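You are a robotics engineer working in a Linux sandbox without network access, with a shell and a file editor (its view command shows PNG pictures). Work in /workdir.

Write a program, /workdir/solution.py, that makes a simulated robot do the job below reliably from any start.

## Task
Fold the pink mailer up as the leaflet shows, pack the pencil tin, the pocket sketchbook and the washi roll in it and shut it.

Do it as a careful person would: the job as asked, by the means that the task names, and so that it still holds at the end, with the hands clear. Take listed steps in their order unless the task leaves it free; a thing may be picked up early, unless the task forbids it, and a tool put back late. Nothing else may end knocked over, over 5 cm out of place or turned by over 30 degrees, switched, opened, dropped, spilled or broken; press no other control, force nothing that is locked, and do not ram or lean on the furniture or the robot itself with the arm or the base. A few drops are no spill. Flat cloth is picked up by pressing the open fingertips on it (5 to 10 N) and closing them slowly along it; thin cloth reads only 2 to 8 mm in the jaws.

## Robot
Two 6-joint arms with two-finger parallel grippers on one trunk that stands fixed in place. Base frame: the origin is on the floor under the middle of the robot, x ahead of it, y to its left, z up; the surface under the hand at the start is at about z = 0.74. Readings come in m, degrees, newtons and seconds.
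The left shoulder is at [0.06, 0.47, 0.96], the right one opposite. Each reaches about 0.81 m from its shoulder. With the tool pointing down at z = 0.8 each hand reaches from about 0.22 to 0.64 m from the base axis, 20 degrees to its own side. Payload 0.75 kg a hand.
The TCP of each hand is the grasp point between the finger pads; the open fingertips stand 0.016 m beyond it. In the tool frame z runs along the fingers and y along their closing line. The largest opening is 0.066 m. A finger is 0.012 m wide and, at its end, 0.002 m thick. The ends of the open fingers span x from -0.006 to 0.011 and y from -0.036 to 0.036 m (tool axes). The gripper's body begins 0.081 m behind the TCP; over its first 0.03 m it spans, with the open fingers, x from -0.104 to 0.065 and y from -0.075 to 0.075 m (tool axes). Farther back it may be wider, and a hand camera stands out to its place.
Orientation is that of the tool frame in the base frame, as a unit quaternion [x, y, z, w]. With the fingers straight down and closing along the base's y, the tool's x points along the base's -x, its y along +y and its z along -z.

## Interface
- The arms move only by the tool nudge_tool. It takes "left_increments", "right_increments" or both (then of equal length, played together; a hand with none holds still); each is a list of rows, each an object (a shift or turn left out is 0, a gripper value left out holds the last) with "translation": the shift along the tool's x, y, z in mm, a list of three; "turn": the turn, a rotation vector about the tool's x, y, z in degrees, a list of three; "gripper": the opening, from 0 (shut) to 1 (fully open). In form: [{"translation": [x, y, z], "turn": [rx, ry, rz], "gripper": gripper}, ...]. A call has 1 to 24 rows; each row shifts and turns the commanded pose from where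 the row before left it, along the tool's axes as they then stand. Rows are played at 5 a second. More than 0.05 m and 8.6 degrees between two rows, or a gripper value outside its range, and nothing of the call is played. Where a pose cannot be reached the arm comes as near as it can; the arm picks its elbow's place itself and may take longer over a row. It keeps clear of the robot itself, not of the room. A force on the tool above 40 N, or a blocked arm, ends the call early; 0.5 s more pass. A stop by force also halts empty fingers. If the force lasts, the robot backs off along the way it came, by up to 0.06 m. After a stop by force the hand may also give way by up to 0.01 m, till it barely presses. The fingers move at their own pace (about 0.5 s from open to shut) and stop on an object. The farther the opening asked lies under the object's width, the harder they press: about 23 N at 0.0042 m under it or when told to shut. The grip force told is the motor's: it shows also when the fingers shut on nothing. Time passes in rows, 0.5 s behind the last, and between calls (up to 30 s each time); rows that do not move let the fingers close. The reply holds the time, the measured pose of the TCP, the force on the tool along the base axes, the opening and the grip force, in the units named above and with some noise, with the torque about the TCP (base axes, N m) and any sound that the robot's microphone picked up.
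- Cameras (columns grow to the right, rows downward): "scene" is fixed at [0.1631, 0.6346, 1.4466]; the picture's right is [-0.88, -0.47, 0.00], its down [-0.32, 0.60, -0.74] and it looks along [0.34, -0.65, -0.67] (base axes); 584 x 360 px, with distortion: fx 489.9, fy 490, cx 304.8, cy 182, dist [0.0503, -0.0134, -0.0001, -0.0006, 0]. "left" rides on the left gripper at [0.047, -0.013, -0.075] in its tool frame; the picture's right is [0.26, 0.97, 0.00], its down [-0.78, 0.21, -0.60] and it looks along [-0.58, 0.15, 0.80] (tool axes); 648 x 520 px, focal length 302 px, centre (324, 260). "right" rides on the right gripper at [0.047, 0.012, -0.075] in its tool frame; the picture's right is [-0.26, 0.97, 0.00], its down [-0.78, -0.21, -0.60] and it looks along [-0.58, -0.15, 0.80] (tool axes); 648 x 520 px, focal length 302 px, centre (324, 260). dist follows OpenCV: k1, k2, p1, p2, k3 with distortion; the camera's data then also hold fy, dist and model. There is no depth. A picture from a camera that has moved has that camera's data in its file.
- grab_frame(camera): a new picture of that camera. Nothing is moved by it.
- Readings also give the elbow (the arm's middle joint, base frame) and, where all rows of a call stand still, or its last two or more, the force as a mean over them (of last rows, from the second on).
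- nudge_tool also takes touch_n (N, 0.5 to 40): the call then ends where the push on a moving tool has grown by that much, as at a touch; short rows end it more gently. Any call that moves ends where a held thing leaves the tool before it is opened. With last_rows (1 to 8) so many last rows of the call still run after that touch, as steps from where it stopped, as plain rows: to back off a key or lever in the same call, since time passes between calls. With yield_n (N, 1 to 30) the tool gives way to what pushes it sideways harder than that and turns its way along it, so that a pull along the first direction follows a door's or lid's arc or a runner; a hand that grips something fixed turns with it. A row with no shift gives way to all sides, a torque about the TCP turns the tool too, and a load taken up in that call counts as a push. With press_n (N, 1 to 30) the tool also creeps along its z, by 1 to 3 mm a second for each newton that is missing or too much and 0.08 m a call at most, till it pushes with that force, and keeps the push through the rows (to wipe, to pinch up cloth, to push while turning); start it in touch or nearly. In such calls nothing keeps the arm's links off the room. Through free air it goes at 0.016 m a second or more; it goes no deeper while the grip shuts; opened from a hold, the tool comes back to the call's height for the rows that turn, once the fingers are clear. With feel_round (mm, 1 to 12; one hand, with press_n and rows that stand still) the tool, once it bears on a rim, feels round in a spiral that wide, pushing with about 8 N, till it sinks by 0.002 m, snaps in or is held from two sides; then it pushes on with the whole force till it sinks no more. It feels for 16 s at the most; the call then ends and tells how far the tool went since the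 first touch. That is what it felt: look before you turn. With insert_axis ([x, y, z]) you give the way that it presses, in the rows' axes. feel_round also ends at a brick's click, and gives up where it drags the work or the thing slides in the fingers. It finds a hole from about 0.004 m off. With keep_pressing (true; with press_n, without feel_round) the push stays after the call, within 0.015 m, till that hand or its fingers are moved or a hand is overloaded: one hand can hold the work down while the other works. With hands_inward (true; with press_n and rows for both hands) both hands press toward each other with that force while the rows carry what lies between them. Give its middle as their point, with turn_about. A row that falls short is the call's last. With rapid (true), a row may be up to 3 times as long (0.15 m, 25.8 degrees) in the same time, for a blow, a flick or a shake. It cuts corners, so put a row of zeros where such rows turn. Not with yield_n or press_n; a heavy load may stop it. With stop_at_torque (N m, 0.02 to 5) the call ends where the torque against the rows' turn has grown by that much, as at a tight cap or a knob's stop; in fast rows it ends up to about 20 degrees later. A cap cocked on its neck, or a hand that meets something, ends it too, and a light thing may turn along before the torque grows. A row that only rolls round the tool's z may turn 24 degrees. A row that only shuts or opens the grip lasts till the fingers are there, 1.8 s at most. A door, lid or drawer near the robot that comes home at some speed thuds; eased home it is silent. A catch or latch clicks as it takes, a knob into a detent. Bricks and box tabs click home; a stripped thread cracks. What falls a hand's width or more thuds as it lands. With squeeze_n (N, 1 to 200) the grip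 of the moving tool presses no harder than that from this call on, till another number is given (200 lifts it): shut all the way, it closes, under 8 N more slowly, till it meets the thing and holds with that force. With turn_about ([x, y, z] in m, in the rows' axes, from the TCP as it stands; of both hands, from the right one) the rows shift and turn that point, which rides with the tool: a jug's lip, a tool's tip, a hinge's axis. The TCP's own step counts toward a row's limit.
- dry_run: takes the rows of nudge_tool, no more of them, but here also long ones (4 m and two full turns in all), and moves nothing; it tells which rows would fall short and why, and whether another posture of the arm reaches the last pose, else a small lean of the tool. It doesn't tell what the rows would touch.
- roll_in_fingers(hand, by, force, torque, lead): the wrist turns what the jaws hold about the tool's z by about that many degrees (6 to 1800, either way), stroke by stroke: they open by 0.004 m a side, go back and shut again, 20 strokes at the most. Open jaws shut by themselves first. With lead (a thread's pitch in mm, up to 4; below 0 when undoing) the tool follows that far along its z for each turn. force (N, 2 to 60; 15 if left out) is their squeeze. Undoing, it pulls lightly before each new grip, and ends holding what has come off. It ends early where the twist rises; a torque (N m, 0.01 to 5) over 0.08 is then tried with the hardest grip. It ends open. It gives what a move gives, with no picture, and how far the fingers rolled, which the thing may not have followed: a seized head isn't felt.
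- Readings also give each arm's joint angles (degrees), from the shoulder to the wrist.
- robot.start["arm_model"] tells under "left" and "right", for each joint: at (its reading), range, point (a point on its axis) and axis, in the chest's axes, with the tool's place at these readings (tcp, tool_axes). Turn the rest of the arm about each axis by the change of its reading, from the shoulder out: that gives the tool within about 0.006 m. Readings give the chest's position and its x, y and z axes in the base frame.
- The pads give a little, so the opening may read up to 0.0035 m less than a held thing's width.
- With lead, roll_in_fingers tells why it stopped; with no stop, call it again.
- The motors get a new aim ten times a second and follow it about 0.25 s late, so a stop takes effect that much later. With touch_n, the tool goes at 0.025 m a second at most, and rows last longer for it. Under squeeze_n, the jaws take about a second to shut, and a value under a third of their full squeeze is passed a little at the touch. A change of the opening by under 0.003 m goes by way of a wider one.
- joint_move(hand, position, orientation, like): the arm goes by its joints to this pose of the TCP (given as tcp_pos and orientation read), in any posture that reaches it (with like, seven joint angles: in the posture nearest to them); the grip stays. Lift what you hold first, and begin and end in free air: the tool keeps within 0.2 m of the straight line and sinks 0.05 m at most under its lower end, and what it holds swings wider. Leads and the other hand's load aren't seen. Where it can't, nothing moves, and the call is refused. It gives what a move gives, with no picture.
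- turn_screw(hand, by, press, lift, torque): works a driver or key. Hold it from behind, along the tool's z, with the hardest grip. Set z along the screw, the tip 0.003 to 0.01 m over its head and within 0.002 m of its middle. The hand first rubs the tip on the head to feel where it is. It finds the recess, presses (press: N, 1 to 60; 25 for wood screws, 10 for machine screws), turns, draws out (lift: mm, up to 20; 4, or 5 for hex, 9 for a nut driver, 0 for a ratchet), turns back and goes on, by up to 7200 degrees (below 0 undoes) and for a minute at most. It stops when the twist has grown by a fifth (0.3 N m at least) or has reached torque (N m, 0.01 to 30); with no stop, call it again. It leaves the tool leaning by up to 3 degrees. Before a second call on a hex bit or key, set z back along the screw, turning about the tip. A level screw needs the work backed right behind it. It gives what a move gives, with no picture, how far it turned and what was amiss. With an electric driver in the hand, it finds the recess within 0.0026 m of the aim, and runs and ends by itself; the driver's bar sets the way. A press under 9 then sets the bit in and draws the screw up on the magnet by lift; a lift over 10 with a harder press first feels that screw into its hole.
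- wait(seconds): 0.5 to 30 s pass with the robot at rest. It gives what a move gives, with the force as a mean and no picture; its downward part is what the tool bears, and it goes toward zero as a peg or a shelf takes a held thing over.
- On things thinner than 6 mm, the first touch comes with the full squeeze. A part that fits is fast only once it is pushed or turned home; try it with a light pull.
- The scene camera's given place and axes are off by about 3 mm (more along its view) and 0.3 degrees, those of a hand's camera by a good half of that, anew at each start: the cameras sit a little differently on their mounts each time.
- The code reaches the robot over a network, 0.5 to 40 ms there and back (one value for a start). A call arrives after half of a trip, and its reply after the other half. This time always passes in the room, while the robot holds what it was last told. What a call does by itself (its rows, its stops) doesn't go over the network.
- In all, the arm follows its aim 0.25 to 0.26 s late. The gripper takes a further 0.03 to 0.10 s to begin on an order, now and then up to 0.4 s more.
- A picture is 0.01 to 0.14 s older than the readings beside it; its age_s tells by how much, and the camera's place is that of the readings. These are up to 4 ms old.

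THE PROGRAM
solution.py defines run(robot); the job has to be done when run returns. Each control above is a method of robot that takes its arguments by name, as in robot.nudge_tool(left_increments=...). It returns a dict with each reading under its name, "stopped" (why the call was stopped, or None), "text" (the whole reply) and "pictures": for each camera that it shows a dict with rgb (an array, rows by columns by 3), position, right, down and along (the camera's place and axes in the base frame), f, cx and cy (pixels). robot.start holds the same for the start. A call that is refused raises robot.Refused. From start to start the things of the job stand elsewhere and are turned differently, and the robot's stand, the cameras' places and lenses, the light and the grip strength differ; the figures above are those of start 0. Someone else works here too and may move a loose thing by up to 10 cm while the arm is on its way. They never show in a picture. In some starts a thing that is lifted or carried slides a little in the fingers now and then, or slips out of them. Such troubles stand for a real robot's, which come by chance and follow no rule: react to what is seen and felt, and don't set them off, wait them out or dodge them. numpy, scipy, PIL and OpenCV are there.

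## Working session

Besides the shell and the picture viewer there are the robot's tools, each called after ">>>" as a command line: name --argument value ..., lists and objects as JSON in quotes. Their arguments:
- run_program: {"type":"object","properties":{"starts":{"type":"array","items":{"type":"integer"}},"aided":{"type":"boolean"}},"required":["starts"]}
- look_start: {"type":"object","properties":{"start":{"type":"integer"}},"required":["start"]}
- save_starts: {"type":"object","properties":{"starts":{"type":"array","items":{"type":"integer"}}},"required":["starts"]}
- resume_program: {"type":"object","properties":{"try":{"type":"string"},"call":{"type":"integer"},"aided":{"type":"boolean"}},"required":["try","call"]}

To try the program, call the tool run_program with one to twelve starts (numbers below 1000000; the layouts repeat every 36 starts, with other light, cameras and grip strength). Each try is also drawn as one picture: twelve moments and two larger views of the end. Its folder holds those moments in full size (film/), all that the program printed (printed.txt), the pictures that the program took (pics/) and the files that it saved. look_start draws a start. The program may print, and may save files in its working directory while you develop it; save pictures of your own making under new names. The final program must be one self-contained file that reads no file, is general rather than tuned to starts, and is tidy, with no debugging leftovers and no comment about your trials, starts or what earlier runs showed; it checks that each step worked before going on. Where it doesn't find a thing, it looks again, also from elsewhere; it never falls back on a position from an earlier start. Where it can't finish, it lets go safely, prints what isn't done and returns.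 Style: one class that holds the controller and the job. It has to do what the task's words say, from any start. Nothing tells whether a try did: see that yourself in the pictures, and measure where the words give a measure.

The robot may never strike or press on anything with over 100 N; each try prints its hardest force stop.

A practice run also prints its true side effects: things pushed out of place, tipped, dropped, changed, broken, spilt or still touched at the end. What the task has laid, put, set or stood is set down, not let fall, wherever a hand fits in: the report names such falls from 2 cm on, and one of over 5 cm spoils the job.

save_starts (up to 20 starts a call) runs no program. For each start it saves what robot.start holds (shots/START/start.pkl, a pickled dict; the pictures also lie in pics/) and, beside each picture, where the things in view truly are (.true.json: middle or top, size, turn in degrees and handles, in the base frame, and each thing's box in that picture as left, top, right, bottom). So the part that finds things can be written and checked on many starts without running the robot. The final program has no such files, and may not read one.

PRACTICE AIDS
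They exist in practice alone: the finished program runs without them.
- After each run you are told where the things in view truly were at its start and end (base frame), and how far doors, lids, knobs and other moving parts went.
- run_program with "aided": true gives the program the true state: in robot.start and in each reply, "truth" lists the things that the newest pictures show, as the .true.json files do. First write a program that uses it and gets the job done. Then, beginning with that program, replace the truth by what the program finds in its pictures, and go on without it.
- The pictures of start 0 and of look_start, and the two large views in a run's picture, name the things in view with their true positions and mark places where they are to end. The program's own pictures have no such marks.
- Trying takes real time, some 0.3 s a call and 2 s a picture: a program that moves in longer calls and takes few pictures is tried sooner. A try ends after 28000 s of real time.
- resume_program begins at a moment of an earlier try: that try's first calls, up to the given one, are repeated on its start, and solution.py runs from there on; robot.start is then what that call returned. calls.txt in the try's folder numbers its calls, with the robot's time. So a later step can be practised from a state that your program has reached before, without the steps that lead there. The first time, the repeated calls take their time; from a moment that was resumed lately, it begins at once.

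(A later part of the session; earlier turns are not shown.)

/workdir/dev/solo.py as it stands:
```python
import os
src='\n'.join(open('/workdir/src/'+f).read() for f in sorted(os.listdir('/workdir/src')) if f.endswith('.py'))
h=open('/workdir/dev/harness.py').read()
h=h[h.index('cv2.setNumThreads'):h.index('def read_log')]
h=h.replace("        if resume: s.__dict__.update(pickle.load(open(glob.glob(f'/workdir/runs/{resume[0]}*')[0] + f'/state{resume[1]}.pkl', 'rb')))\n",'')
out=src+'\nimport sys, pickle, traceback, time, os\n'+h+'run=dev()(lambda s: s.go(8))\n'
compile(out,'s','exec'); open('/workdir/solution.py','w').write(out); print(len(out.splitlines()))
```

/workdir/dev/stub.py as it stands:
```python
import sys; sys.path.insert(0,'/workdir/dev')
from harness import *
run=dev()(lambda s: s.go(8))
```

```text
start 11: the program crashed; ended at 68 s after 36 calls; force stops 0; side effects: none; picture: runs/121_start11/film.png
truly, at the start (base frame, m): pink mailer middle [0.365, -0.278, 0.741], turned -105.0 degrees; pencil tin middle [0.528, 0.069, 0.754], turned -90.0 degrees; pink mailer inside top [0.369, -0.279, 0.743], turned -105.0 degrees; pocket sketchbook middle [0.375, 0.081, 0.754], turned -11.0 degrees; washi roll middle [0.452, 0.075, 0.754], turned -95.0 degrees; pink mailer front wall middle [0.285, -0.257, 0.741], turned to 0.0 degrees (shut 90.0, open 0.0); pink mailer right outer wall middle [0.335, -0.389, 0.741], turned to -0.0 degrees (shut 90.0, open 0.0); order board middle [0.452, 0.075, 0.745], turned -95.0 degrees; pink mailer right front ear middle [0.26, -0.356, 0.741], turned to -0.0 degrees (shut 90.0, open 0.0); pink mailer back wall middle [0.445, -0.3, 0.741], turned to -0.0 degrees (shut 90.0, open 0.0); pink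 mailer right wall top middle [0.326, -0.423, 0.741], turned to -0.0 degrees (shut 90.0, open 0.0); pink mailer right back ear middle [0.417, -0.398, 0.741], turned to 0.0 degrees (shut 90.0, open 0.0); pink mailer left front ear middle [0.313, -0.158, 0.741], turned to -0.0 degrees (shut 90.0, open 0.0); pink mailer right inner wall middle [0.318, -0.456, 0.741], turned to -0.0 degrees (shut 90.0, open 0.0); pink mailer left outer wall middle [0.395, -0.167, 0.741], turned to -0.0 degrees (shut 90.0, open 0.0); pink mailer left back ear middle [0.47, -0.2, 0.741], turned to 0.0 degrees (shut 90.0, open 0.0)
truly, at the end (base frame, m): pink mailer middle [0.365, -0.278, 0.741], turned -105.0 degrees; pencil tin middle [0.528, 0.069, 0.754], turned -90.0 degrees; pink mailer inside top [0.369, -0.279, 0.743], turned -105.0 degrees; pocket sketchbook middle [0.375, 0.081, 0.754], turned -11.0 degrees; washi roll middle [0.452, 0.075, 0.754], turned -95.0 degrees; order board middle [0.452, 0.075, 0.745], turned -95.0 degrees; pink mailer right outer wall middle [0.335, -0.389, 0.741], turned to -0.0 degrees (shut 90.0, open 0.0); pink mailer right front ear middle [0.26, -0.356, 0.741], turned to -0.0 degrees (shut 90.0, open 0.0); pink mailer left inner wall middle [0.412, -0.101, 0.741], turned to -0.0 degrees (shut 90.0, open 0.0); pink mailer front wall middle [0.285, -0.257, 0.741], turned to 0.0 degrees (shut 90.0, open 0.0); pink mailer right wall top middle [0.326, -0.423, 0.741], turned to -0.0 degrees (shut 90.0, open 0.0); pink mailer right back ear middle [0.417, -0.398, 0.741], turned to 0.0 degrees (shut 90.0, open 0.0); pink mailer back wall middle [0.445, -0.3, 0.741], turned to -0.0 degrees (shut 90.0, open 0.0); pink mailer right inner wall middle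 [0.318, -0.456, 0.741], turned to -0.0 degrees (shut 90.0, open 0.0); pink mailer left wall top middle [0.404, -0.134, 0.741], turned to -0.0 degrees (shut 90.0, open 0.0); pink mailer left front ear middle [0.313, -0.158, 0.741], turned to -0.0 degrees (shut 90.0, open 0.0)
truly, parts that move: pink mailer front wall turns from 90 (shut) to 0 (open) degrees: 0 at the start, 0 to 0 on the way, 0 at the end; pink mailer right outer wall turns from 90 (shut) to 0 (open) degrees: -0 at the start, -0 to -0 on the way, -0 at the end; pink mailer right front ear turns from 90 (shut) to 0 (open) degrees: -0 at the start, -0 to -0 on the way, -0 at the end; pink mailer back wall turns from 90 (shut) to 0 (open) degrees: -0 at the start, -0 to -0 on the way, -0 at the end; pink mailer right wall top turns from 90 (shut) to 0 (open) degrees: -0 at the start, -0 to -0 on the way, -0 at the end; pink mailer right back ear turns from 90 (shut) to 0 (open) degrees: 0 at the start, 0 to 0 on the way, 0 at the end; pink mailer left front ear turns from 90 (shut) to 0 (open) degrees: -0 at the start, -0 to -0 on the way, -0 at the end; pink mailer right inner wall turns from 90 (shut) to 0 (open) degrees: -0 at the start, -0 to -0 on the way, -0 at the end
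Traceback (most recent call last):
  File "solution.py", line 2022, in run
    d.mark('end')
    ~~~~~~^^^^^^^
  File "solution.py", line 1990, in mark
    pickle.dump(s.state(), open(f'state{s.n}.pkl', 'wb')); s.say('MARK', name or '', f'{time.time() - s.t0:.0f}s cpu{time.process_time():.0f} rss{__import__("resource").getrusage(0).ru_maxrss >> 10}')
    ~~~~~~~~~~~^^^^^^^^^^^^^^^^^^^^^^^^^^^^^^^^^^^^^^^^^^
_pickle.PicklingError: Can't pickle <class '<run_path>.Place'>: import of module '<run_path>' failed

start 12: the program crashed; ended at 82 s after 36 calls; force stops 0; side effects: none; picture: runs/121_start12/film.png
truly, at the start (base frame, m): pink mailer middle [0.282, -0.12, 0.741], turned -103.0 degrees; pencil tin middle [0.495, 0.2, 0.754], turned -91.0 degrees; pink mailer inside top [0.286, -0.121, 0.743], turned -103.0 degrees; pocket sketchbook middle [0.342, 0.216, 0.754], turned -12.0 degrees; washi roll middle [0.419, 0.208, 0.754], turned -96.0 degrees; pink mailer left outer wall middle [0.307, -0.007, 0.741], turned to -0.0 degrees (shut 90.0, open 0.0); pink mailer left front ear middle [0.225, -0.002, 0.741], turned to -0.0 degrees (shut 90.0, open 0.0); pink mailer left wall top middle [0.314, 0.027, 0.741], turned to -0.0 degrees (shut 90.0, open 0.0); pink mailer front wall middle [0.201, -0.102, 0.741], turned to 0.0 degrees (shut 90.0, open 0.0); pink mailer left back ear middle [0.384, -0.037, 0.741], turned to 0.0 degrees (shut 90.0, open 0.0); pink mailer back wall middle [0.363, -0.138, 0.741], turned to -0.0 degrees (shut 90.0, open 0.0); pink mailer left inner wall middle [0.322, 0.06, 0.741], turned to -0.0 degrees (shut 90.0, open 0.0); order board middle [0.419, 0.208, 0.745], turned -96.0 degrees; pink mailer right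 outer wall middle [0.257, -0.232, 0.741], turned to -0.0 degrees (shut 90.0, open 0.0); pink mailer right front ear middle [0.18, -0.202, 0.741], turned to -0.0 degrees (shut 90.0, open 0.0); pink mailer left lid wing middle [0.463, -0.063, 0.741], turned to 0.0 degrees (shut 90.0, open 0.0)
truly, at the end (base frame, m): pink mailer middle [0.282, -0.12, 0.741], turned -103.0 degrees; pencil tin middle [0.495, 0.2, 0.754], turned -91.0 degrees; pink mailer inside top [0.286, -0.121, 0.743], turned -103.0 degrees; pocket sketchbook middle [0.342, 0.216, 0.754], turned -12.0 degrees; washi roll middle [0.419, 0.208, 0.754], turned -96.0 degrees; order board middle [0.419, 0.208, 0.745], turned -96.0 degrees; pink mailer left inner wall middle [0.322, 0.06, 0.741], turned to -0.0 degrees (shut 90.0, open 0.0); pink mailer right back ear middle [0.339, -0.238, 0.741], turned to 0.0 degrees (shut 90.0, open 0.0); pink mailer right inner wall middle [0.242, -0.299, 0.741], turned to -0.0 degrees (shut 90.0, open 0.0); pink mailer right wall top middle [0.249, -0.266, 0.741], turned to -0.0 degrees (shut 90.0, open 0.0); pink mailer right lid wing middle [0.422, -0.248, 0.741], turned to 0.0 degrees (shut 90.0, open 0.0); pink mailer right outer wall middle [0.257, -0.232, 0.741], turned to -0.0 degrees (shut 90.0, open 0.0); pink mailer left wall top middle [0.314, 0.027, 0.741], turned to -0.0 degrees (shut 90.0, open 0.0); pink mailer left back ear middle [0.384, -0.037, 0.741], turned to 0.0 degrees (shut 90.0, open 0.0); pink mailer left lid wing middle [0.463, -0.063, 0.741], turned to 0.0 degrees (shut 90.0, open 0.0); pink mailer left outer wall middle [0.307, -0.007, 0.741], turned to -0.0 degrees (shut 90.0, open 0.0)
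truly, parts that move: pink mailer left outer wall turns from 90 (shut) to 0 (open) degrees: -0 at the start, -0 to -0 on the way, -0 at the end; pink mailer left front ear turns from 90 (shut) to 0 (open) degrees: -0 at the start, -0 to -0 on the way, -0 at the end; pink mailer left wall top turns from 90 (shut) to 0 (open) degrees: -0 at the start, -0 to -0 on the way, -0 at the end; pink mailer front wall turns from 90 (shut) to 0 (open) degrees: 0 at the start, 0 to 0 on the way, 0 at the end; pink mailer left back ear turns from 90 (shut) to 0 (open) degrees: 0 at the start, 0 to 0 on the way, 0 at the end; pink mailer back wall turns from 90 (shut) to 0 (open) degrees: -0 at the start, -0 to -0 on the way, -0 at the end; pink mailer left inner wall turns from 90 (shut) to 0 (open) degrees: -0 at the start, -0 to -0 on the way, -0 at the end; pink mailer right outer wall turns from 90 (shut) to 0 (open) degrees: -0 at the start, -0 to -0 on the way, -0 at the end
Traceback (most recent call last):
  File "solution.py", line 2022, in run
    d.mark('end')
    ~~~~~~^^^^^^^
  File "solution.py", line 1990, in mark
    pickle.dump(s.state(), open(f'state{s.n}.pkl', 'wb')); s.say('MARK', name or '', f'{time.time() - s.t0:.0f}s cpu{time.process_time():.0f} rss{__import__("resource").getrusage(0).ru_maxrss >> 10}')
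    ~~~~~~~~~~~^^^^^^^^^^^^^^^^^^^^^^^^^^^^^^^^^^^^^^^^^^
_pickle.PicklingError: Can't pickle <class '<run_path>.Place'>: import of module '<run_path>' failed

start 16: the program crashed; ended at 97 s after 39 calls; force stops 0; side effects: none; picture: runs/121_start16/film.png
truly, at the start (base frame, m): pink mailer middle [0.319, -0.087, 0.741], turned -69.0 degrees; pencil tin middle [0.479, 0.208, 0.754], turned -89.0 degrees; pink mailer inside top [0.323, -0.085, 0.743], turned -69.0 degrees; pocket sketchbook middle [0.326, 0.219, 0.754], turned -10.0 degrees; washi roll middle [0.403, 0.213, 0.754], turned -94.0 degrees; order board middle [0.403, 0.213, 0.745], turned -94.0 degrees; pink mailer back wall middle [0.396, -0.057, 0.741], turned to -0.0 degrees (shut 90.0, open 0.0); pink mailer right outer wall middle [0.361, -0.194, 0.741], turned to -0.0 degrees (shut 90.0, open 0.0); pink mailer front wall middle [0.242, -0.117, 0.741], turned to 0.0 degrees (shut 90.0, open 0.0); pink mailer right back ear middle [0.432, -0.153, 0.741], turned to 0.0 degrees (shut 90.0, open 0.0); pink mailer right front ear middle [0.28, -0.212, 0.741], turned to -0.0 degrees (shut 90.0, open 0.0); pink mailer right wall top middle [0.373, -0.226, 0.741], turned to -0.0 degrees (shut 90.0, open 0.0); pink mailer left outer wall middle [0.277, 0.02, 0.741], turned to -0.0 degrees (shut 90.0, open 0.0); pink mailer right inner wall middle [0.386, -0.258, 0.741], turned to -0.0 degrees (shut 90.0, open 0.0); pink mailer left back ear middle [0.358, 0.038, 0.741], turned to 0.0 degrees (shut 90.0, open 0.0); pink mailer lid middle [0.472, -0.027, 0.741], turned to -0.0 degrees (shut 90.0, open 0.0)
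truly, at the end (base frame, m): pink mailer middle [0.319, -0.087, 0.741], turned -69.0 degrees; pencil tin middle [0.479, 0.208, 0.754], turned -89.0 degrees; pink mailer inside top [0.323, -0.085, 0.743], turned -69.0 degrees; pocket sketchbook middle [0.326, 0.219, 0.754], turned -10.0 degrees; washi roll middle [0.403, 0.213, 0.754], turned -94.0 degrees; order board middle [0.403, 0.213, 0.745], turned -94.0 degrees; pink mailer left lid wing middle [0.437, 0.061, 0.741], turned to 0.0 degrees (shut 90.0, open 0.0); pink mailer tuck flap middle [0.544, 0.001, 0.741], turned to -0.0 degrees (shut 90.0, open 0.0); pink mailer left back ear middle [0.358, 0.038, 0.741], turned to 0.0 degrees (shut 90.0, open 0.0); pink mailer lid middle [0.472, -0.027, 0.741], turned to -0.0 degrees (shut 90.0, open 0.0); pink mailer right inner wall middle [0.386, -0.258, 0.741], turned to -0.0 degrees (shut 90.0, open 0.0); pink mailer right wall top middle [0.373, -0.226, 0.741], turned to -0.0 degrees (shut 90.0, open 0.0); pink mailer left inner wall middle [0.252, 0.084, 0.741], turned to -0.0 degrees (shut 90.0, open 0.0); pink mailer right front ear middle [0.28, -0.212, 0.741], turned to -0.0 degrees (shut 90.0, open 0.0); pink mailer left wall top middle [0.264, 0.053, 0.741], turned to -0.0 degrees (shut 90.0, open 0.0); pink mailer right outer wall middle [0.361, -0.194, 0.741], turned to -0.0 degrees (shut 90.0, open 0.0)
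truly, parts that move: pink mailer back wall turns from 90 (shut) to 0 (open) degrees: -0 at the start, -0 to -0 on the way, -0 at the end; pink mailer right outer wall turns from 90 (shut) to 0 (open) degrees: -0 at the start, -0 to -0 on the way, -0 at the end; pink mailer front wall turns from 90 (shut) to 0 (open) degrees: 0 at the start, 0 to 0 on the way, 0 at the end; pink mailer right back ear turns from 90 (shut) to 0 (open) degrees: 0 at the start, 0 to 0 on the way, 0 at the end; pink mailer right front ear turns from 90 (shut) to 0 (open) degrees: -0 at the start, -0 to -0 on the way, -0 at the end; pink mailer right wall top turns from 90 (shut) to 0 (open) degrees: -0 at the start, -0 to -0 on the way, -0 at the end; pink mailer left outer wall turns from 90 (shut) to 0 (open) degrees: -0 at the start, -0 to -0 on the way, -0 at the end; pink mailer right inner wall turns from 90 (shut) to 0 (open) degrees: -0 at the start, -0 to -0 on the way, -0 at the end
Traceback (most recent call last):
  File "solution.py", line 2022, in run
    d.mark('end')
    ~~~~~~^^^^^^^
  File "solution.py", line 1990, in mark
    pickle.dump(s.state(), open(f'state{s.n}.pkl', 'wb')); s.say('MARK', name or '', f'{time.time() - s.t0:.0f}s cpu{time.process_time():.0f} rss{__import__("resource").getrusage(0).ru_maxrss >> 10}')
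    ~~~~~~~~~~~^^^^^^^^^^^^^^^^^^^^^^^^^^^^^^^^^^^^^^^^^^
_pickle.PicklingError: Can't pickle <class '<run_path>.Place'>: import of module '<run_path>' failed

start 17: the program crashed; ended at 91 s after 38 calls; force stops 0; side effects: none; picture: runs/121_start17/film.png
truly, at the start (base frame, m): pink mailer middle [0.393, -0.242, 0.741], turned -23.0 degrees; pencil tin middle [0.465, 0.153, 0.754], turned -82.0 degrees; pink mailer inside top [0.394, -0.238, 0.743], turned -23.0 degrees; pocket sketchbook middle [0.311, 0.145, 0.754], turned -3.0 degrees; washi roll middle [0.389, 0.149, 0.754], turned -87.0 degrees; pink mailer right front ear middle [0.456, -0.357, 0.741], turned to -0.0 degrees (shut 90.0, open 0.0); pink mailer right outer wall middle [0.499, -0.287, 0.741], turned to -0.0 degrees (shut 90.0, open 0.0); pink mailer front wall middle [0.361, -0.318, 0.741], turned to 0.0 degrees (shut 90.0, open 0.0); pink mailer right wall top middle [0.531, -0.3, 0.741], turned to -0.0 degrees (shut 90.0, open 0.0); pink mailer right inner wall middle [0.562, -0.313, 0.741], turned to -0.0 degrees (shut 90.0, open 0.0); pink mailer right back ear middle [0.519, -0.207, 0.741], turned to 0.0 degrees (shut 90.0, open 0.0); pink mailer back wall middle [0.425, -0.165, 0.741], turned to -0.0 degrees (shut 90.0, open 0.0); pink mailer left front ear middle [0.266, -0.278, 0.741], turned to -0.0 degrees (shut 90.0, open 0.0); pink mailer left outer wall middle [0.287, -0.198, 0.741], turned to -0.0 degrees (shut 90.0, open 0.0); pink mailer left back ear middle [0.33, -0.127, 0.741], turned to 0.0 degrees (shut 90.0, open 0.0); mailer leaflet middle [0.717, -0.287, 0.873], turned -91.0 degrees
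truly, at the end (base frame, m): pink mailer middle [0.393, -0.242, 0.741], turned -23.0 degrees; pencil tin middle [0.465, 0.153, 0.754], turned -82.0 degrees; pink mailer inside top [0.394, -0.238, 0.743], turned -23.0 degrees; pocket sketchbook middle [0.311, 0.145, 0.754], turned -3.0 degrees; washi roll middle [0.389, 0.149, 0.754], turned -87.0 degrees; order board middle [0.389, 0.149, 0.745], turned -87.0 degrees; pink mailer tuck flap middle [0.486, -0.019, 0.741], turned to -0.0 degrees (shut 90.0, open 0.0); pink mailer left lid wing middle [0.369, -0.054, 0.741], turned to 0.0 degrees (shut 90.0, open 0.0); pink mailer front wall middle [0.361, -0.318, 0.741], turned to 0.0 degrees (shut 90.0, open 0.0); pink mailer left front ear middle [0.266, -0.278, 0.741], turned to -0.0 degrees (shut 90.0, open 0.0); pink mailer lid middle [0.456, -0.091, 0.741], turned to -0.0 degrees (shut 90.0, open 0.0); pink mailer right front ear middle [0.456, -0.357, 0.741], turned to -0.0 degrees (shut 90.0, open 0.0); pink mailer left outer wall middle [0.287, -0.198, 0.741], turned to -0.0 degrees (shut 90.0, open 0.0); pink mailer left wall top middle [0.254, -0.184, 0.741], turned to -0.0 degrees (shut 90.0, open 0.0); pink mailer right outer wall middle [0.499, -0.287, 0.741], turned to -0.0 degrees (shut 90.0, open 0.0); pink mailer right lid wing middle [0.544, -0.127, 0.741], turned to 0.0 degrees (shut 90.0, open 0.0)
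truly, parts that move: pink mailer right front ear turns from 90 (shut) to 0 (open) degrees: -0 at the start, -0 to -0 on the way, -0 at the end; pink mailer right outer wall turns from 90 (shut) to 0 (open) degrees: -0 at the start, -0 to -0 on the way, -0 at the end; pink mailer front wall turns from 90 (shut) to 0 (open) degrees: 0 at the start, 0 to 0 on the way, 0 at the end; pink mailer right wall top turns from 90 (shut) to 0 (open) degrees: -0 at the start, -0 to -0 on the way, -0 at the end; pink mailer right inner wall turns from 90 (shut) to 0 (open) degrees: -0 at the start, -0 to -0 on the way, -0 at the end; pink mailer right back ear turns from 90 (shut) to 0 (open) degrees: 0 at the start, 0 to 0 on the way, 0 at the end; pink mailer back wall turns from 90 (shut) to 0 (open) degrees: -0 at the start, -0 to -0 on the way, -0 at the end; pink mailer left front ear turns from 90 (shut) to 0 (open) degrees: -0 at the start, -0 to -0 on the way, -0 at the end
Traceback (most recent call last):
  File "solution.py", line 2022, in run
    d.mark('end')
    ~~~~~~^^^^^^^
  File "solution.py", line 1990, in mark
    pickle.dump(s.state(), open(f'state{s.n}.pkl', 'wb')); s.say('MARK', name or '', f'{time.time() - s.t0:.0f}s cpu{time.process_time():.0f} rss{__import__("resource").getrusage(0).ru_maxrss >> 10}')
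    ~~~~~~~~~~~^^^^^^^^^^^^^^^^^^^^^^^^^^^^^^^^^^^^^^^^^^
_pickle.PicklingError: Can't pickle <class '<run_path>.Place'>: import of module '<run_path>' failed

start 18: the program crashed; ended at 85 s after 36 calls; force stops 0; side effects: none; picture: runs/121_start18/film.png
truly, at the start (base frame, m): pink mailer middle [0.346, -0.083, 0.741], turned -115.0 degrees; pencil tin middle [0.544, 0.196, 0.754], turned -96.0 degrees; pink mailer inside top [0.349, -0.085, 0.743], turned -115.0 degrees; pocket sketchbook middle [0.393, 0.227, 0.754], turned -17.0 degrees; washi roll middle [0.469, 0.211, 0.754], turned -101.0 degrees; pink mailer front wall middle [0.271, -0.048, 0.741], turned to 0.0 degrees (shut 90.0, open 0.0); pink mailer left front ear middle [0.315, 0.045, 0.741], turned to -0.0 degrees (shut 90.0, open 0.0); pink mailer right front ear middle [0.229, -0.141, 0.741], turned to -0.0 degrees (shut 90.0, open 0.0); pink mailer left outer wall middle [0.394, 0.021, 0.741], turned to -0.0 degrees (shut 90.0, open 0.0); pink mailer right outer wall middle [0.297, -0.187, 0.741], turned to -0.0 degrees (shut 90.0, open 0.0); pink mailer back wall middle [0.421, -0.118, 0.741], turned to -0.0 degrees (shut 90.0, open 0.0); pink mailer left wall top middle [0.409, 0.053, 0.741], turned to -0.0 degrees (shut 90.0, open 0.0); pink mailer right wall top middle [0.282, -0.219, 0.741], turned to -0.0 degrees (shut 90.0, open 0.0); pink mailer left back ear middle [0.463, -0.024, 0.741], turned to 0.0 degrees (shut 90.0, open 0.0); pink mailer right back ear middle [0.376, -0.21, 0.741], turned to 0.0 degrees (shut 90.0, open 0.0); pink mailer left inner wall middle [0.424, 0.084, 0.741], turned to -0.0 degrees (shut 90.0, open 0.0)
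truly, at the end (base frame, m): pink mailer middle [0.346, -0.083, 0.741], turned -115.0 degrees; pencil tin middle [0.544, 0.196, 0.754], turned -96.0 degrees; pink mailer inside top [0.349, -0.085, 0.743], turned -115.0 degrees; pocket sketchbook middle [0.393, 0.227, 0.754], turned -17.0 degrees; washi roll middle [0.469, 0.211, 0.754], turned -101.0 degrees; order board middle [0.469, 0.211, 0.745], turned -101.0 degrees; pink mailer left inner wall middle [0.424, 0.084, 0.741], turned to -0.0 degrees (shut 90.0, open 0.0); pink mailer left wall top middle [0.409, 0.053, 0.741], turned to -0.0 degrees (shut 90.0, open 0.0); pink mailer left outer wall middle [0.394, 0.021, 0.741], turned to -0.0 degrees (shut 90.0, open 0.0); pink mailer right inner wall middle [0.268, -0.249, 0.741], turned to -0.0 degrees (shut 90.0, open 0.0); pink mailer right wall top middle [0.282, -0.219, 0.741], turned to -0.0 degrees (shut 90.0, open 0.0); pink mailer right back ear middle [0.376, -0.21, 0.741], turned to 0.0 degrees (shut 90.0, open 0.0); pink mailer left back ear middle [0.463, -0.024, 0.741], turned to 0.0 degrees (shut 90.0, open 0.0); pink mailer right outer wall middle [0.297, -0.187, 0.741], turned to -0.0 degrees (shut 90.0, open 0.0); pink mailer right lid wing middle [0.454, -0.239, 0.741], turned to 0.0 degrees (shut 90.0, open 0.0); pink mailer left front ear middle [0.315, 0.045, 0.741], turned to -0.0 degrees (shut 90.0, open 0.0)
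truly, parts that move: pink mailer front wall turns from 90 (shut) to 0 (open) degrees: 0 at the start, 0 to 0 on the way, 0 at the end; pink mailer left front ear turns from 90 (shut) to 0 (open) degrees: -0 at the start, -0 to -0 on the way, -0 at the end; pink mailer right front ear turns from 90 (shut) to 0 (open) degrees: -0 at the start, -0 to -0 on the way, -0 at the end; pink mailer left outer wall turns from 90 (shut) to 0 (open) degrees: -0 at the start, -0 to -0 on the way, -0 at the end; pink mailer right outer wall turns from 90 (shut) to 0 (open) degrees: -0 at the start, -0 to -0 on the way, -0 at the end; pink mailer back wall turns from 90 (shut) to 0 (open) degrees: -0 at the start, -0 to -0 on the way, -0 at the end; pink mailer left wall top turns from 90 (shut) to 0 (open) degrees: -0 at the start, -0 to -0 on the way, -0 at the end; pink mailer right wall top turns from 90 (shut) to 0 (open) degrees: -0 at the start, -0 to -0 on the way, -0 at the end
Traceback (most recent call last):
  File "solution.py", line 2022, in run
    d.mark('end')
    ~~~~~~^^^^^^^
  File "solution.py", line 1990, in mark
    pickle.dump(s.state(), open(f'state{s.n}.pkl', 'wb')); s.say('MARK', name or '', f'{time.time() - s.t0:.0f}s cpu{time.process_time():.0f} rss{__import__("resource").getrusage(0).ru_maxrss >> 10}')
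    ~~~~~~~~~~~^^^^^^^^^^^^^^^^^^^^^^^^^^^^^^^^^^^^^^^^^^
_pickle.PicklingError: Can't pickle <class '<run_path>.Place'>: import of module '<run_path>' failed

start 28: the program crashed; ended at 80 s after 36 calls; force stops 0; side effects: none; picture: runs/121_start28/film.png
truly, at the start (base frame, m): pink mailer middle [0.377, 0.011, 0.741], turned -45.0 degrees; pencil tin middle [0.223, 0.372, 0.754], turned 46.0 degrees; pink mailer inside top [0.38, 0.014, 0.743], turned -45.0 degrees; pocket sketchbook middle [0.325, 0.256, 0.754], turned 125.0 degrees; washi roll middle [0.273, 0.315, 0.754], turned 41.0 degrees; pink mailer left front ear middle [0.247, 0.026, 0.741], turned to -0.0 degrees (shut 90.0, open 0.0); pink mailer left outer wall middle [0.296, 0.092, 0.741], turned to -0.0 degrees (shut 90.0, open 0.0); pink mailer left wall top middle [0.271, 0.117, 0.741], turned to -0.0 degrees (shut 90.0, open 0.0); pink mailer front wall middle [0.319, -0.047, 0.741], turned to 0.0 degrees (shut 90.0, open 0.0); pink mailer left inner wall middle [0.247, 0.141, 0.741], turned to -0.0 degrees (shut 90.0, open 0.0); pink mailer left back ear middle [0.362, 0.142, 0.741], turned to 0.0 degrees (shut 90.0, open 0.0); pink mailer back wall middle [0.436, 0.071, 0.741], turned to -0.0 degrees (shut 90.0, open 0.0); pink mailer right front ear middle [0.393, -0.119, 0.741], turned to -0.0 degrees (shut 90.0, open 0.0); pink mailer right outer wall middle [0.459, -0.069, 0.741], turned to -0.0 degrees (shut 90.0, open 0.0); pink mailer left lid wing middle [0.425, 0.195, 0.741], turned to 0.0 degrees (shut 90.0, open 0.0); order board middle [0.273, 0.315, 0.745], turned 41.0 degrees
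truly, at the end (base frame, m): pink mailer middle [0.377, 0.011, 0.741], turned -45.0 degrees; pencil tin middle [0.223, 0.372, 0.754], turned 46.0 degrees; pink mailer inside top [0.38, 0.014, 0.743], turned -45.0 degrees; pocket sketchbook middle [0.325, 0.256, 0.754], turned 125.0 degrees; washi roll middle [0.273, 0.315, 0.754], turned 41.0 degrees; order board middle [0.273, 0.315, 0.745], turned 41.0 degrees; pink mailer left inner wall middle [0.247, 0.141, 0.741], turned to -0.0 degrees (shut 90.0, open 0.0); pink mailer left lid wing middle [0.425, 0.195, 0.741], turned to 0.0 degrees (shut 90.0, open 0.0); pink mailer left back ear middle [0.362, 0.142, 0.741], turned to 0.0 degrees (shut 90.0, open 0.0); pink mailer left wall top middle [0.271, 0.117, 0.741], turned to -0.0 degrees (shut 90.0, open 0.0); pink mailer left outer wall middle [0.296, 0.092, 0.741], turned to -0.0 degrees (shut 90.0, open 0.0); pink mailer right front ear middle [0.393, -0.119, 0.741], turned to -0.0 degrees (shut 90.0, open 0.0); pink mailer lid middle [0.493, 0.128, 0.741], turned to -0.0 degrees (shut 90.0, open 0.0); pink mailer tuck flap middle [0.548, 0.183, 0.741], turned to -0.0 degrees (shut 90.0, open 0.0); pink mailer back wall middle [0.436, 0.071, 0.741], turned to -0.0 degrees (shut 90.0, open 0.0); mailer leaflet middle [0.637, 0.271, 0.873], turned -47.0 degrees
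truly, parts that move: pink mailer left front ear turns from 90 (shut) to 0 (open) degrees: -0 at the start, -0 to -0 on the way, -0 at the end; pink mailer left outer wall turns from 90 (shut) to 0 (open) degrees: -0 at the start, -0 to -0 on the way, -0 at the end; pink mailer left wall top turns from 90 (shut) to 0 (open) degrees: -0 at the start, -0 to -0 on the way, -0 at the end; pink mailer front wall turns from 90 (shut) to 0 (open) degrees: 0 at the start, 0 to 0 on the way, 0 at the end; pink mailer left inner wall turns from 90 (shut) to 0 (open) degrees: -0 at the start, -0 to -0 on the way, -0 at the end; pink mailer left back ear turns from 90 (shut) to 0 (open) degrees: 0 at the start, 0 to 0 on the way, 0 at the end; pink mailer back wall turns from 90 (shut) to 0 (open) degrees: -0 at the start, -0 to -0 on the way, -0 at the end; pink mailer right front ear turns from 90 (shut) to 0 (open) degrees: -0 at the start, -0 to -0 on the way, -0 at the end
Traceback (most recent call last):
  File "solution.py", line 2022, in run
    d.mark('end')
    ~~~~~~^^^^^^^
  File "solution.py", line 1990, in mark
    pickle.dump(s.state(), open(f'state{s.n}.pkl', 'wb')); s.say('MARK', name or '', f'{time.time() - s.t0:.0f}s cpu{time.process_time():.0f} rss{__import__("resource").getrusage(0).ru_maxrss >> 10}')
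    ~~~~~~~~~~~^^^^^^^^^^^^^^^^^^^^^^^^^^^^^^^^^^^^^^^^^^
_pickle.PicklingError: Can't pickle <class '<run_path>.Place'>: import of module '<run_path>' failed

start 33: the program crashed; ended at 72 s after 35 calls; force stops 0; side effects: none; picture: runs/121_start33/film.png
truly, at the start (base frame, m): pink mailer middle [0.419, -0.182, 0.741], turned -94.0 degrees; pencil tin middle [0.609, 0.12, 0.754], turned -88.0 degrees; pink mailer inside top [0.423, -0.183, 0.743], turned -94.0 degrees; pocket sketchbook middle [0.455, 0.129, 0.754], turned -9.0 degrees; washi roll middle [0.533, 0.125, 0.754], turned -93.0 degrees; pink mailer front wall middle [0.336, -0.176, 0.741], turned to 0.0 degrees (shut 90.0, open 0.0); pink mailer right front ear middle [0.33, -0.279, 0.741], turned to -0.0 degrees (shut 90.0, open 0.0); pink mailer right outer wall middle [0.411, -0.297, 0.741], turned to -0.0 degrees (shut 90.0, open 0.0); pink mailer left front ear middle [0.345, -0.074, 0.741], turned to -0.0 degrees (shut 90.0, open 0.0); pink mailer right wall top middle [0.408, -0.332, 0.741], turned to -0.0 degrees (shut 90.0, open 0.0); pink mailer back wall middle [0.502, -0.188, 0.741], turned to -0.0 degrees (shut 90.0, open 0.0); pink mailer left outer wall middle [0.427, -0.068, 0.741], turned to -0.0 degrees (shut 90.0, open 0.0); pink mailer right back ear middle [0.493, -0.291, 0.741], turned to 0.0 degrees (shut 90.0, open 0.0); pink mailer right inner wall middle [0.406, -0.366, 0.741], turned to -0.0 degrees (shut 90.0, open 0.0); pink mailer left wall top middle [0.43, -0.033, 0.741], turned to -0.0 degrees (shut 90.0, open 0.0); pink mailer left back ear middle [0.508, -0.086, 0.741], turned to 0.0 degrees (shut 90.0, open 0.0)
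truly, at the end (base frame, m): pink mailer middle [0.419, -0.182, 0.741], turned -94.0 degrees; pencil tin middle [0.609, 0.12, 0.754], turned -88.0 degrees; pink mailer inside top [0.423, -0.183, 0.743], turned -94.0 degrees; pocket sketchbook middle [0.455, 0.129, 0.754], turned -9.0 degrees; washi roll middle [0.533, 0.125, 0.754], turned -93.0 degrees; order board middle [0.533, 0.125, 0.745], turned -93.0 degrees; pink mailer right front ear middle [0.33, -0.279, 0.741], turned to -0.0 degrees (shut 90.0, open 0.0); pink mailer right wall top middle [0.408, -0.332, 0.741], turned to -0.0 degrees (shut 90.0, open 0.0); pink mailer right inner wall middle [0.406, -0.366, 0.741], turned to -0.0 degrees (shut 90.0, open 0.0); pink mailer right outer wall middle [0.411, -0.297, 0.741], turned to -0.0 degrees (shut 90.0, open 0.0); pink mailer left inner wall middle [0.432, 0.001, 0.741], turned to -0.0 degrees (shut 90.0, open 0.0); pink mailer front wall middle [0.336, -0.176, 0.741], turned to 0.0 degrees (shut 90.0, open 0.0); pink mailer right back ear middle [0.493, -0.291, 0.741], turned to 0.0 degrees (shut 90.0, open 0.0); pink mailer left wall top middle [0.43, -0.033, 0.741], turned to -0.0 degrees (shut 90.0, open 0.0); pink mailer left back ear middle [0.508, -0.086, 0.741], turned to 0.0 degrees (shut 90.0, open 0.0); pink mailer left lid wing middle [0.59, -0.099, 0.741], turned to 0.0 degrees (shut 90.0, open 0.0)
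truly, parts that move: pink mailer front wall turns from 90 (shut) to 0 (open) degrees: 0 at the start, 0 to 0 on the way, 0 at the end; pink mailer right front ear turns from 90 (shut) to 0 (open) degrees: -0 at the start, -0 to -0 on the way, -0 at the end; pink mailer right outer wall turns from 90 (shut) to 0 (open) degrees: -0 at the start, -0 to -0 on the way, -0 at the end; pink mailer left front ear turns from 90 (shut) to 0 (open) degrees: -0 at the start, -0 to -0 on the way, -0 at the end; pink mailer right wall top turns from 90 (shut) to 0 (open) degrees: -0 at the start, -0 to -0 on the way, -0 at the end; pink mailer back wall turns from 90 (shut) to 0 (open) degrees: -0 at the start, -0 to -0 on the way, -0 at the end; pink mailer left outer wall turns from 90 (shut) to 0 (open) degrees: -0 at the start, -0 to -0 on the way, -0 at the end; pink mailer right back ear turns from 90 (shut) to 0 (open) degrees: 0 at the start, 0 to 0 on the way, 0 at the end
Traceback (most recent call last):
  File "solution.py", line 2022, in run
    d.mark('end')
    ~~~~~~^^^^^^^
  File "solution.py", line 1990, in mark
    pickle.dump(s.state(), open(f'state{s.n}.pkl', 'wb')); s.say('MARK', name or '', f'{time.time() - s.t0:.0f}s cpu{time.process_time():.0f} rss{__import__("resource").getrusage(0).ru_maxrss >> 10}')
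    ~~~~~~~~~~~^^^^^^^^^^^^^^^^^^^^^^^^^^^^^^^^^^^^^^^^^^
_pickle.PicklingError: Can't pickle <class '<run_path>.Place'>: import of module '<run_path>' failed
```

```bash
cd /workdir; cp dev/stub.py solution.py; rm dev/solo.py; rm -rf runs/121_*/pics
```

```text
(no output)
```

>>> run_program --starts '[2,6,8,9,10,11,12,16,17,18,28,33]' --aided true

```text
start 2: the program ran to its end; ended at 1252 s after 776 calls; force stops 0; side effects: none; picture: runs/122_start2/film.png
truly, at the start (base frame, m): pink mailer middle [0.369, -0.168, 0.741], turned -103.0 degrees; pencil tin middle [0.519, 0.169, 0.754], turned -86.0 degrees; pink mailer inside top [0.373, -0.169, 0.743], turned -103.0 degrees; pocket sketchbook middle [0.365, 0.172, 0.754], turned -7.0 degrees; washi roll middle [0.443, 0.17, 0.754], turned -91.0 degrees; pink mailer back wall middle [0.45, -0.186, 0.741], turned to -0.0 degrees (shut 90.0, open 0.0); pink mailer left outer wall middle [0.395, -0.056, 0.741], turned to -0.0 degrees (shut 90.0, open 0.0); order board middle [0.443, 0.17, 0.745], turned -91.0 degrees; pink mailer left back ear middle [0.471, -0.086, 0.741], turned to 0.0 degrees (shut 90.0, open 0.0); pink mailer front wall middle [0.289, -0.149, 0.741], turned to 0.0 degrees (shut 90.0, open 0.0); pink mailer left wall top middle [0.402, -0.022, 0.741], turned to -0.0 degrees (shut 90.0, open 0.0); pink mailer left front ear middle [0.312, -0.05, 0.741], turned to -0.0 degrees (shut 90.0, open 0.0); pink mailer right outer wall middle [0.344, -0.28, 0.741], turned to -0.0 degrees (shut 90.0, open 0.0); pink mailer right back ear middle [0.426, -0.286, 0.741], turned to 0.0 degrees (shut 90.0, open 0.0); pink mailer left inner wall middle [0.41, 0.011,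 0.741], turned to -0.0 degrees (shut 90.0, open 0.0); pink mailer lid middle [0.529, -0.204, 0.741], turned to -0.0 degrees (shut 90.0, open 0.0)
truly, at the end (base frame, m): pink mailer middle [0.347, 0.0, 0.741], turned -93.0 degrees; pink mailer right wall top middle [0.342, -0.08, 0.805], turned to 79.6 degrees (shut 90.0, open 0.0); pink mailer left wall top middle [0.351, 0.08, 0.805], turned to 80.4 degrees (shut 90.0, open 0.0); order board middle [0.443, 0.17, 0.745], turned -91.0 degrees; pink mailer right outer wall middle [0.342, -0.083, 0.773], turned to 89.6 degrees (shut 90.0, open 0.0); pink mailer right inner wall middle [0.342, -0.076, 0.775], turned to 99.6 degrees (shut 90.0, open 0.0); pink mailer right front ear middle [0.313, -0.078, 0.772], turned to 89.5 degrees (shut 90.0, open 0.0); pink mailer left outer wall middle [0.351, 0.083, 0.773], turned to 89.6 degrees (shut 90.0, open 0.0); pink mailer right lid wing middle [0.345, -0.067, 0.782], turned to 103.0 degrees (shut 90.0, open 0.0); pink mailer left front ear middle [0.322, 0.082, 0.772], turned to 89.4 degrees (shut 90.0, open 0.0); pink mailer left inner wall middle [0.351, 0.076, 0.775], turned to 98.8 degrees (shut 90.0, open 0.0); pink mailer left lid wing middle [0.353, 0.068, 0.782], turned to 99.9 degrees (shut 90.0, open 0.0); pink mailer lid middle [0.349, 0.0, 0.804], turned to 90.9 degrees (shut 90.0, open 0.0); pink mailer tuck flap middle [0.299, 0.003, 0.776], turned to 88.5 degrees (shut 90.0, open 0.0); pink mailer back wall middle [0.398, -0.003, 0.773], turned to 89.3 degrees (shut 90.0, open 0.0); pink mailer front wall middle [0.295, 0.003, 0.773], turned to 89.2 degrees (shut 90.0, open 0.0)
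truly, parts that move: pink mailer back wall turns from 90 (shut) to 0 (open) degrees: -0 at the start, -0.1 to 142.8 on the way, 89.3 at the end; pink mailer left outer wall turns from 90 (shut) to 0 (open) degrees: -0 at the start, -0.2 to 90.4 on the way, 89.6 at the end; pink mailer left back ear turns from 90 (shut) to 0 (open) degrees: 0 at the start, -11.4 to 164.1 on the way, 89.8 at the end; pink mailer front wall turns from 90 (shut) to 0 (open) degrees: 0 at the start, 0 to 140.5 on the way, 89.2 at the end; pink mailer left wall top turns from 90 (shut) to 0 (open) degrees: -0 at the start, -1.8 to 85.9 on the way, 80.4 at the end; pink mailer left front ear turns from 90 (shut) to 0 (open) degrees: -0 at the start, -7 to 168.7 on the way, 89.4 at the end; pink mailer right outer wall turns from 90 (shut) to 0 (open) degrees: -0 at the start, -0.1 to 89.9 on the way, 89.6 at the end; pink mailer right back ear turns from 90 (shut) to 0 (open) degrees: 0 at the start, -11 to 170.6 on the way, 89.4 at the end

start 6: the program ran to its end; ended at 1462 s after 1066 calls; force stops 1, the hardest at 44 N; side effects: none; picture: runs/122_start6/film.png
truly, at the start (base frame, m): pink mailer middle [0.388, -0.164, 0.741], turned -89.0 degrees; pencil tin middle [0.583, 0.158, 0.754], turned -88.0 degrees; pink mailer inside top [0.392, -0.164, 0.743], turned -89.0 degrees; pocket sketchbook middle [0.429, 0.167, 0.754], turned -9.0 degrees; washi roll middle [0.507, 0.162, 0.754], turned -93.0 degrees; pink mailer front wall middle [0.306, -0.166, 0.741], turned to 0.0 degrees (shut 90.0, open 0.0); pink mailer right outer wall middle [0.391, -0.279, 0.741], turned to -0.0 degrees (shut 90.0, open 0.0); pink mailer back wall middle [0.472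, -0.163, 0.741], turned to -0.0 degrees (shut 90.0, open 0.0); pink mailer right front ear middle [0.309, -0.268, 0.741], turned to -0.0 degrees (shut 90.0, open 0.0); pink mailer right back ear middle [0.472, -0.266, 0.741], turned to 0.0 degrees (shut 90.0, open 0.0); pink mailer left outer wall middle [0.386, -0.049, 0.741], turned to -0.0 degrees (shut 90.0, open 0.0); pink mailer right wall top middle [0.391, -0.314, 0.741], turned to -0.0 degrees (shut 90.0, open 0.0); pink mailer left front ear middle [0.305, -0.063, 0.741], turned to -0.0 degrees (shut 90.0, open 0.0); pink mailer left back ear middle [0.468, -0.06, 0.741], turned to 0.0 degrees (shut 90.0, open 0.0); pink mailer right inner wall middle [0.392, -0.348, 0.741], turned to -0.0 degrees (shut 90.0, open 0.0); pink mailer left wall top middle [0.386, -0.015, 0.741], turned to -0.0 degrees (shut 90.0, open 0.0)
truly, at the end (base frame, m): pink mailer middle [0.348, -0.007, 0.741], turned -91.0 degrees; pencil tin middle [0.349, 0.03, 0.751], turned -1.0 degrees; pink mailer right wall top middle [0.346, -0.087, 0.805], turned to 78.5 degrees (shut 90.0, open 0.0); pink mailer left wall top middle [0.349, 0.074, 0.804], turned to 94.9 degrees (shut 90.0, open 0.0); pink mailer right outer wall middle [0.346, -0.09, 0.773], turned to 89.7 degrees (shut 90.0, open 0.0); pink mailer right inner wall middle [0.346, -0.083, 0.775], turned to 100.7 degrees (shut 90.0, open 0.0); pink mailer left outer wall middle [0.349, 0.077, 0.773], turned to 89.6 degrees (shut 90.0, open 0.0); pink mailer right lid wing middle [0.348, -0.073, 0.784], turned to 103.1 degrees (shut 90.0, open 0.0); pink mailer left inner wall middle [0.349, 0.07, 0.773], turned to 85.4 degrees (shut 90.0, open 0.0); pink mailer left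 lid wing middle [0.351, 0.054, 0.786], turned to 120.9 degrees (shut 90.0, open 0.0); order board middle [0.507, 0.162, 0.745], turned -93.0 degrees; pink mailer lid middle [0.35, -0.007, 0.806], turned to 89.0 degrees (shut 90.0, open 0.0); pink mailer tuck flap middle [0.3, -0.006, 0.78], turned to 90.3 degrees (shut 90.0, open 0.0); pink mailer front wall middle [0.296, -0.006, 0.773], turned to 89.2 degrees (shut 90.0, open 0.0); pink mailer back wall middle [0.4, -0.008, 0.773], turned to 89.2 degrees (shut 90.0, open 0.0)
truly, parts that move: pink mailer front wall turns from 90 (shut) to 0 (open) degrees: 0 at the start, 0 to 140.1 on the way, 89.2 at the end; pink mailer right outer wall turns from 90 (shut) to 0 (open) degrees: -0 at the start, -0.3 to 90.4 on the way, 89.7 at the end; pink mailer back wall turns from 90 (shut) to 0 (open) degrees: -0 at the start, -0.1 to 142.7 on the way, 89.2 at the end; pink mailer right front ear turns from 90 (shut) to 0 (open) degrees: -0 at the start, -5.9 to 169.1 on the way, 89.5 at the end; pink mailer right back ear turns from 90 (shut) to 0 (open) degrees: 0 at the start, -10.6 to 171.1 on the way, 89.4 at the end; pink mailer left outer wall turns from 90 (shut) to 0 (open) degrees: -0 at the start, -0.2 to 90.4 on the way, 89.6 at the end; pink mailer right wall top turns from 90 (shut) to 0 (open) degrees: -0 at the start, -0.6 to 83.6 on the way, 78.5 at the end; pink mailer left front ear turns from 90 (shut) to 0 (open) degrees: -0 at the start, -6.5 to 170 on the way, 89.4 at the end

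start 8: the program ran to its end; ended at 1126 s after 659 calls; force stops 0; side effects: none; picture: runs/122_start8/film.png
truly, at the start (base frame, m): pink mailer middle [0.281, -0.206, 0.741], turned -77.0 degrees; pencil tin middle [0.47, 0.108, 0.754], turned -94.0 degrees; pink mailer inside top [0.284, -0.205, 0.743], turned -77.0 degrees; pocket sketchbook middle [0.318, 0.134, 0.754], turned -15.0 degrees; washi roll middle [0.395, 0.121, 0.754], turned -99.0 degrees; order board middle [0.395, 0.121, 0.745], turned -99.0 degrees; pink mailer right back ear middle [0.383, -0.287, 0.741], turned to 0.0 degrees (shut 90.0, open 0.0); pink mailer back wall middle [0.362, -0.187, 0.741], turned to -0.0 degrees (shut 90.0, open 0.0); pink mailer right lid wing middle [0.462, -0.261, 0.741], turned to 0.0 degrees (shut 90.0, open 0.0); pink mailer lid middle [0.441, -0.168, 0.741], turned to -0.0 degrees (shut 90.0, open 0.0); pink mailer left inner wall middle [0.239, -0.027, 0.741], turned to -0.0 degrees (shut 90.0, open 0.0); pink mailer right outer wall middle [0.307, -0.318, 0.741], turned to -0.0 degrees (shut 90.0, open 0.0); pink mailer right wall top middle [0.315, -0.352, 0.741], turned to -0.0 degrees (shut 90.0, open 0.0); pink mailer left wall top middle [0.247, -0.06, 0.741], turned to -0.0 degrees (shut 90.0, open 0.0); pink mailer left back ear middle [0.337, -0.087, 0.741], turned to 0.0 degrees (shut 90.0, open 0.0); pink mailer left lid wing middle [0.419, -0.076, 0.741], turned to 0.0 degrees (shut 90.0, open 0.0)
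truly, at the end (base frame, m): pink mailer middle [0.343, -0.045, 0.741], turned -95.0 degrees; pencil tin middle [0.344, -0.009, 0.751], turned -2.0 degrees; pink mailer right wall top middle [0.336, -0.125, 0.805], turned to 79.0 degrees (shut 90.0, open 0.0); pink mailer right outer wall middle [0.336, -0.128, 0.773], turned to 89.6 degrees (shut 90.0, open 0.0); pink mailer right lid wing middle [0.339, -0.112, 0.784], turned to 103.1 degrees (shut 90.0, open 0.0); pink mailer right inner wall middle [0.337, -0.121, 0.775], turned to 100.2 degrees (shut 90.0, open 0.0); pink mailer right front ear middle [0.307, -0.122, 0.772], turned to 89.5 degrees (shut 90.0, open 0.0); order board middle [0.395, 0.121, 0.745], turned -99.0 degrees; pink mailer lid middle [0.345, -0.045, 0.806], turned to 88.1 degrees (shut 90.0, open 0.0); pink mailer left wall top middle [0.35, 0.035, 0.805], turned to 85.2 degrees (shut 90.0, open 0.0); pink mailer tuck flap middle [0.295, -0.041, 0.78], turned to 91.3 degrees (shut 90.0, open 0.0); pink mailer back wall middle [0.394, -0.049, 0.773], turned to 89.8 degrees (shut 90.0, open 0.0); pink mailer front wall middle [0.291, -0.041, 0.773], turned to 89.2 degrees (shut 90.0, open 0.0); pink mailer left outer wall middle [0.35, 0.038, 0.773], turned to 89.6 degrees (shut 90.0, open 0.0); pink mailer left front ear middle [0.321, 0.037, 0.772], turned to 89.4 degrees (shut 90.0, open 0.0); pink mailer left inner wall middle [0.35, 0.031, 0.774], turned to 94.1 degrees (shut 90.0, open 0.0)
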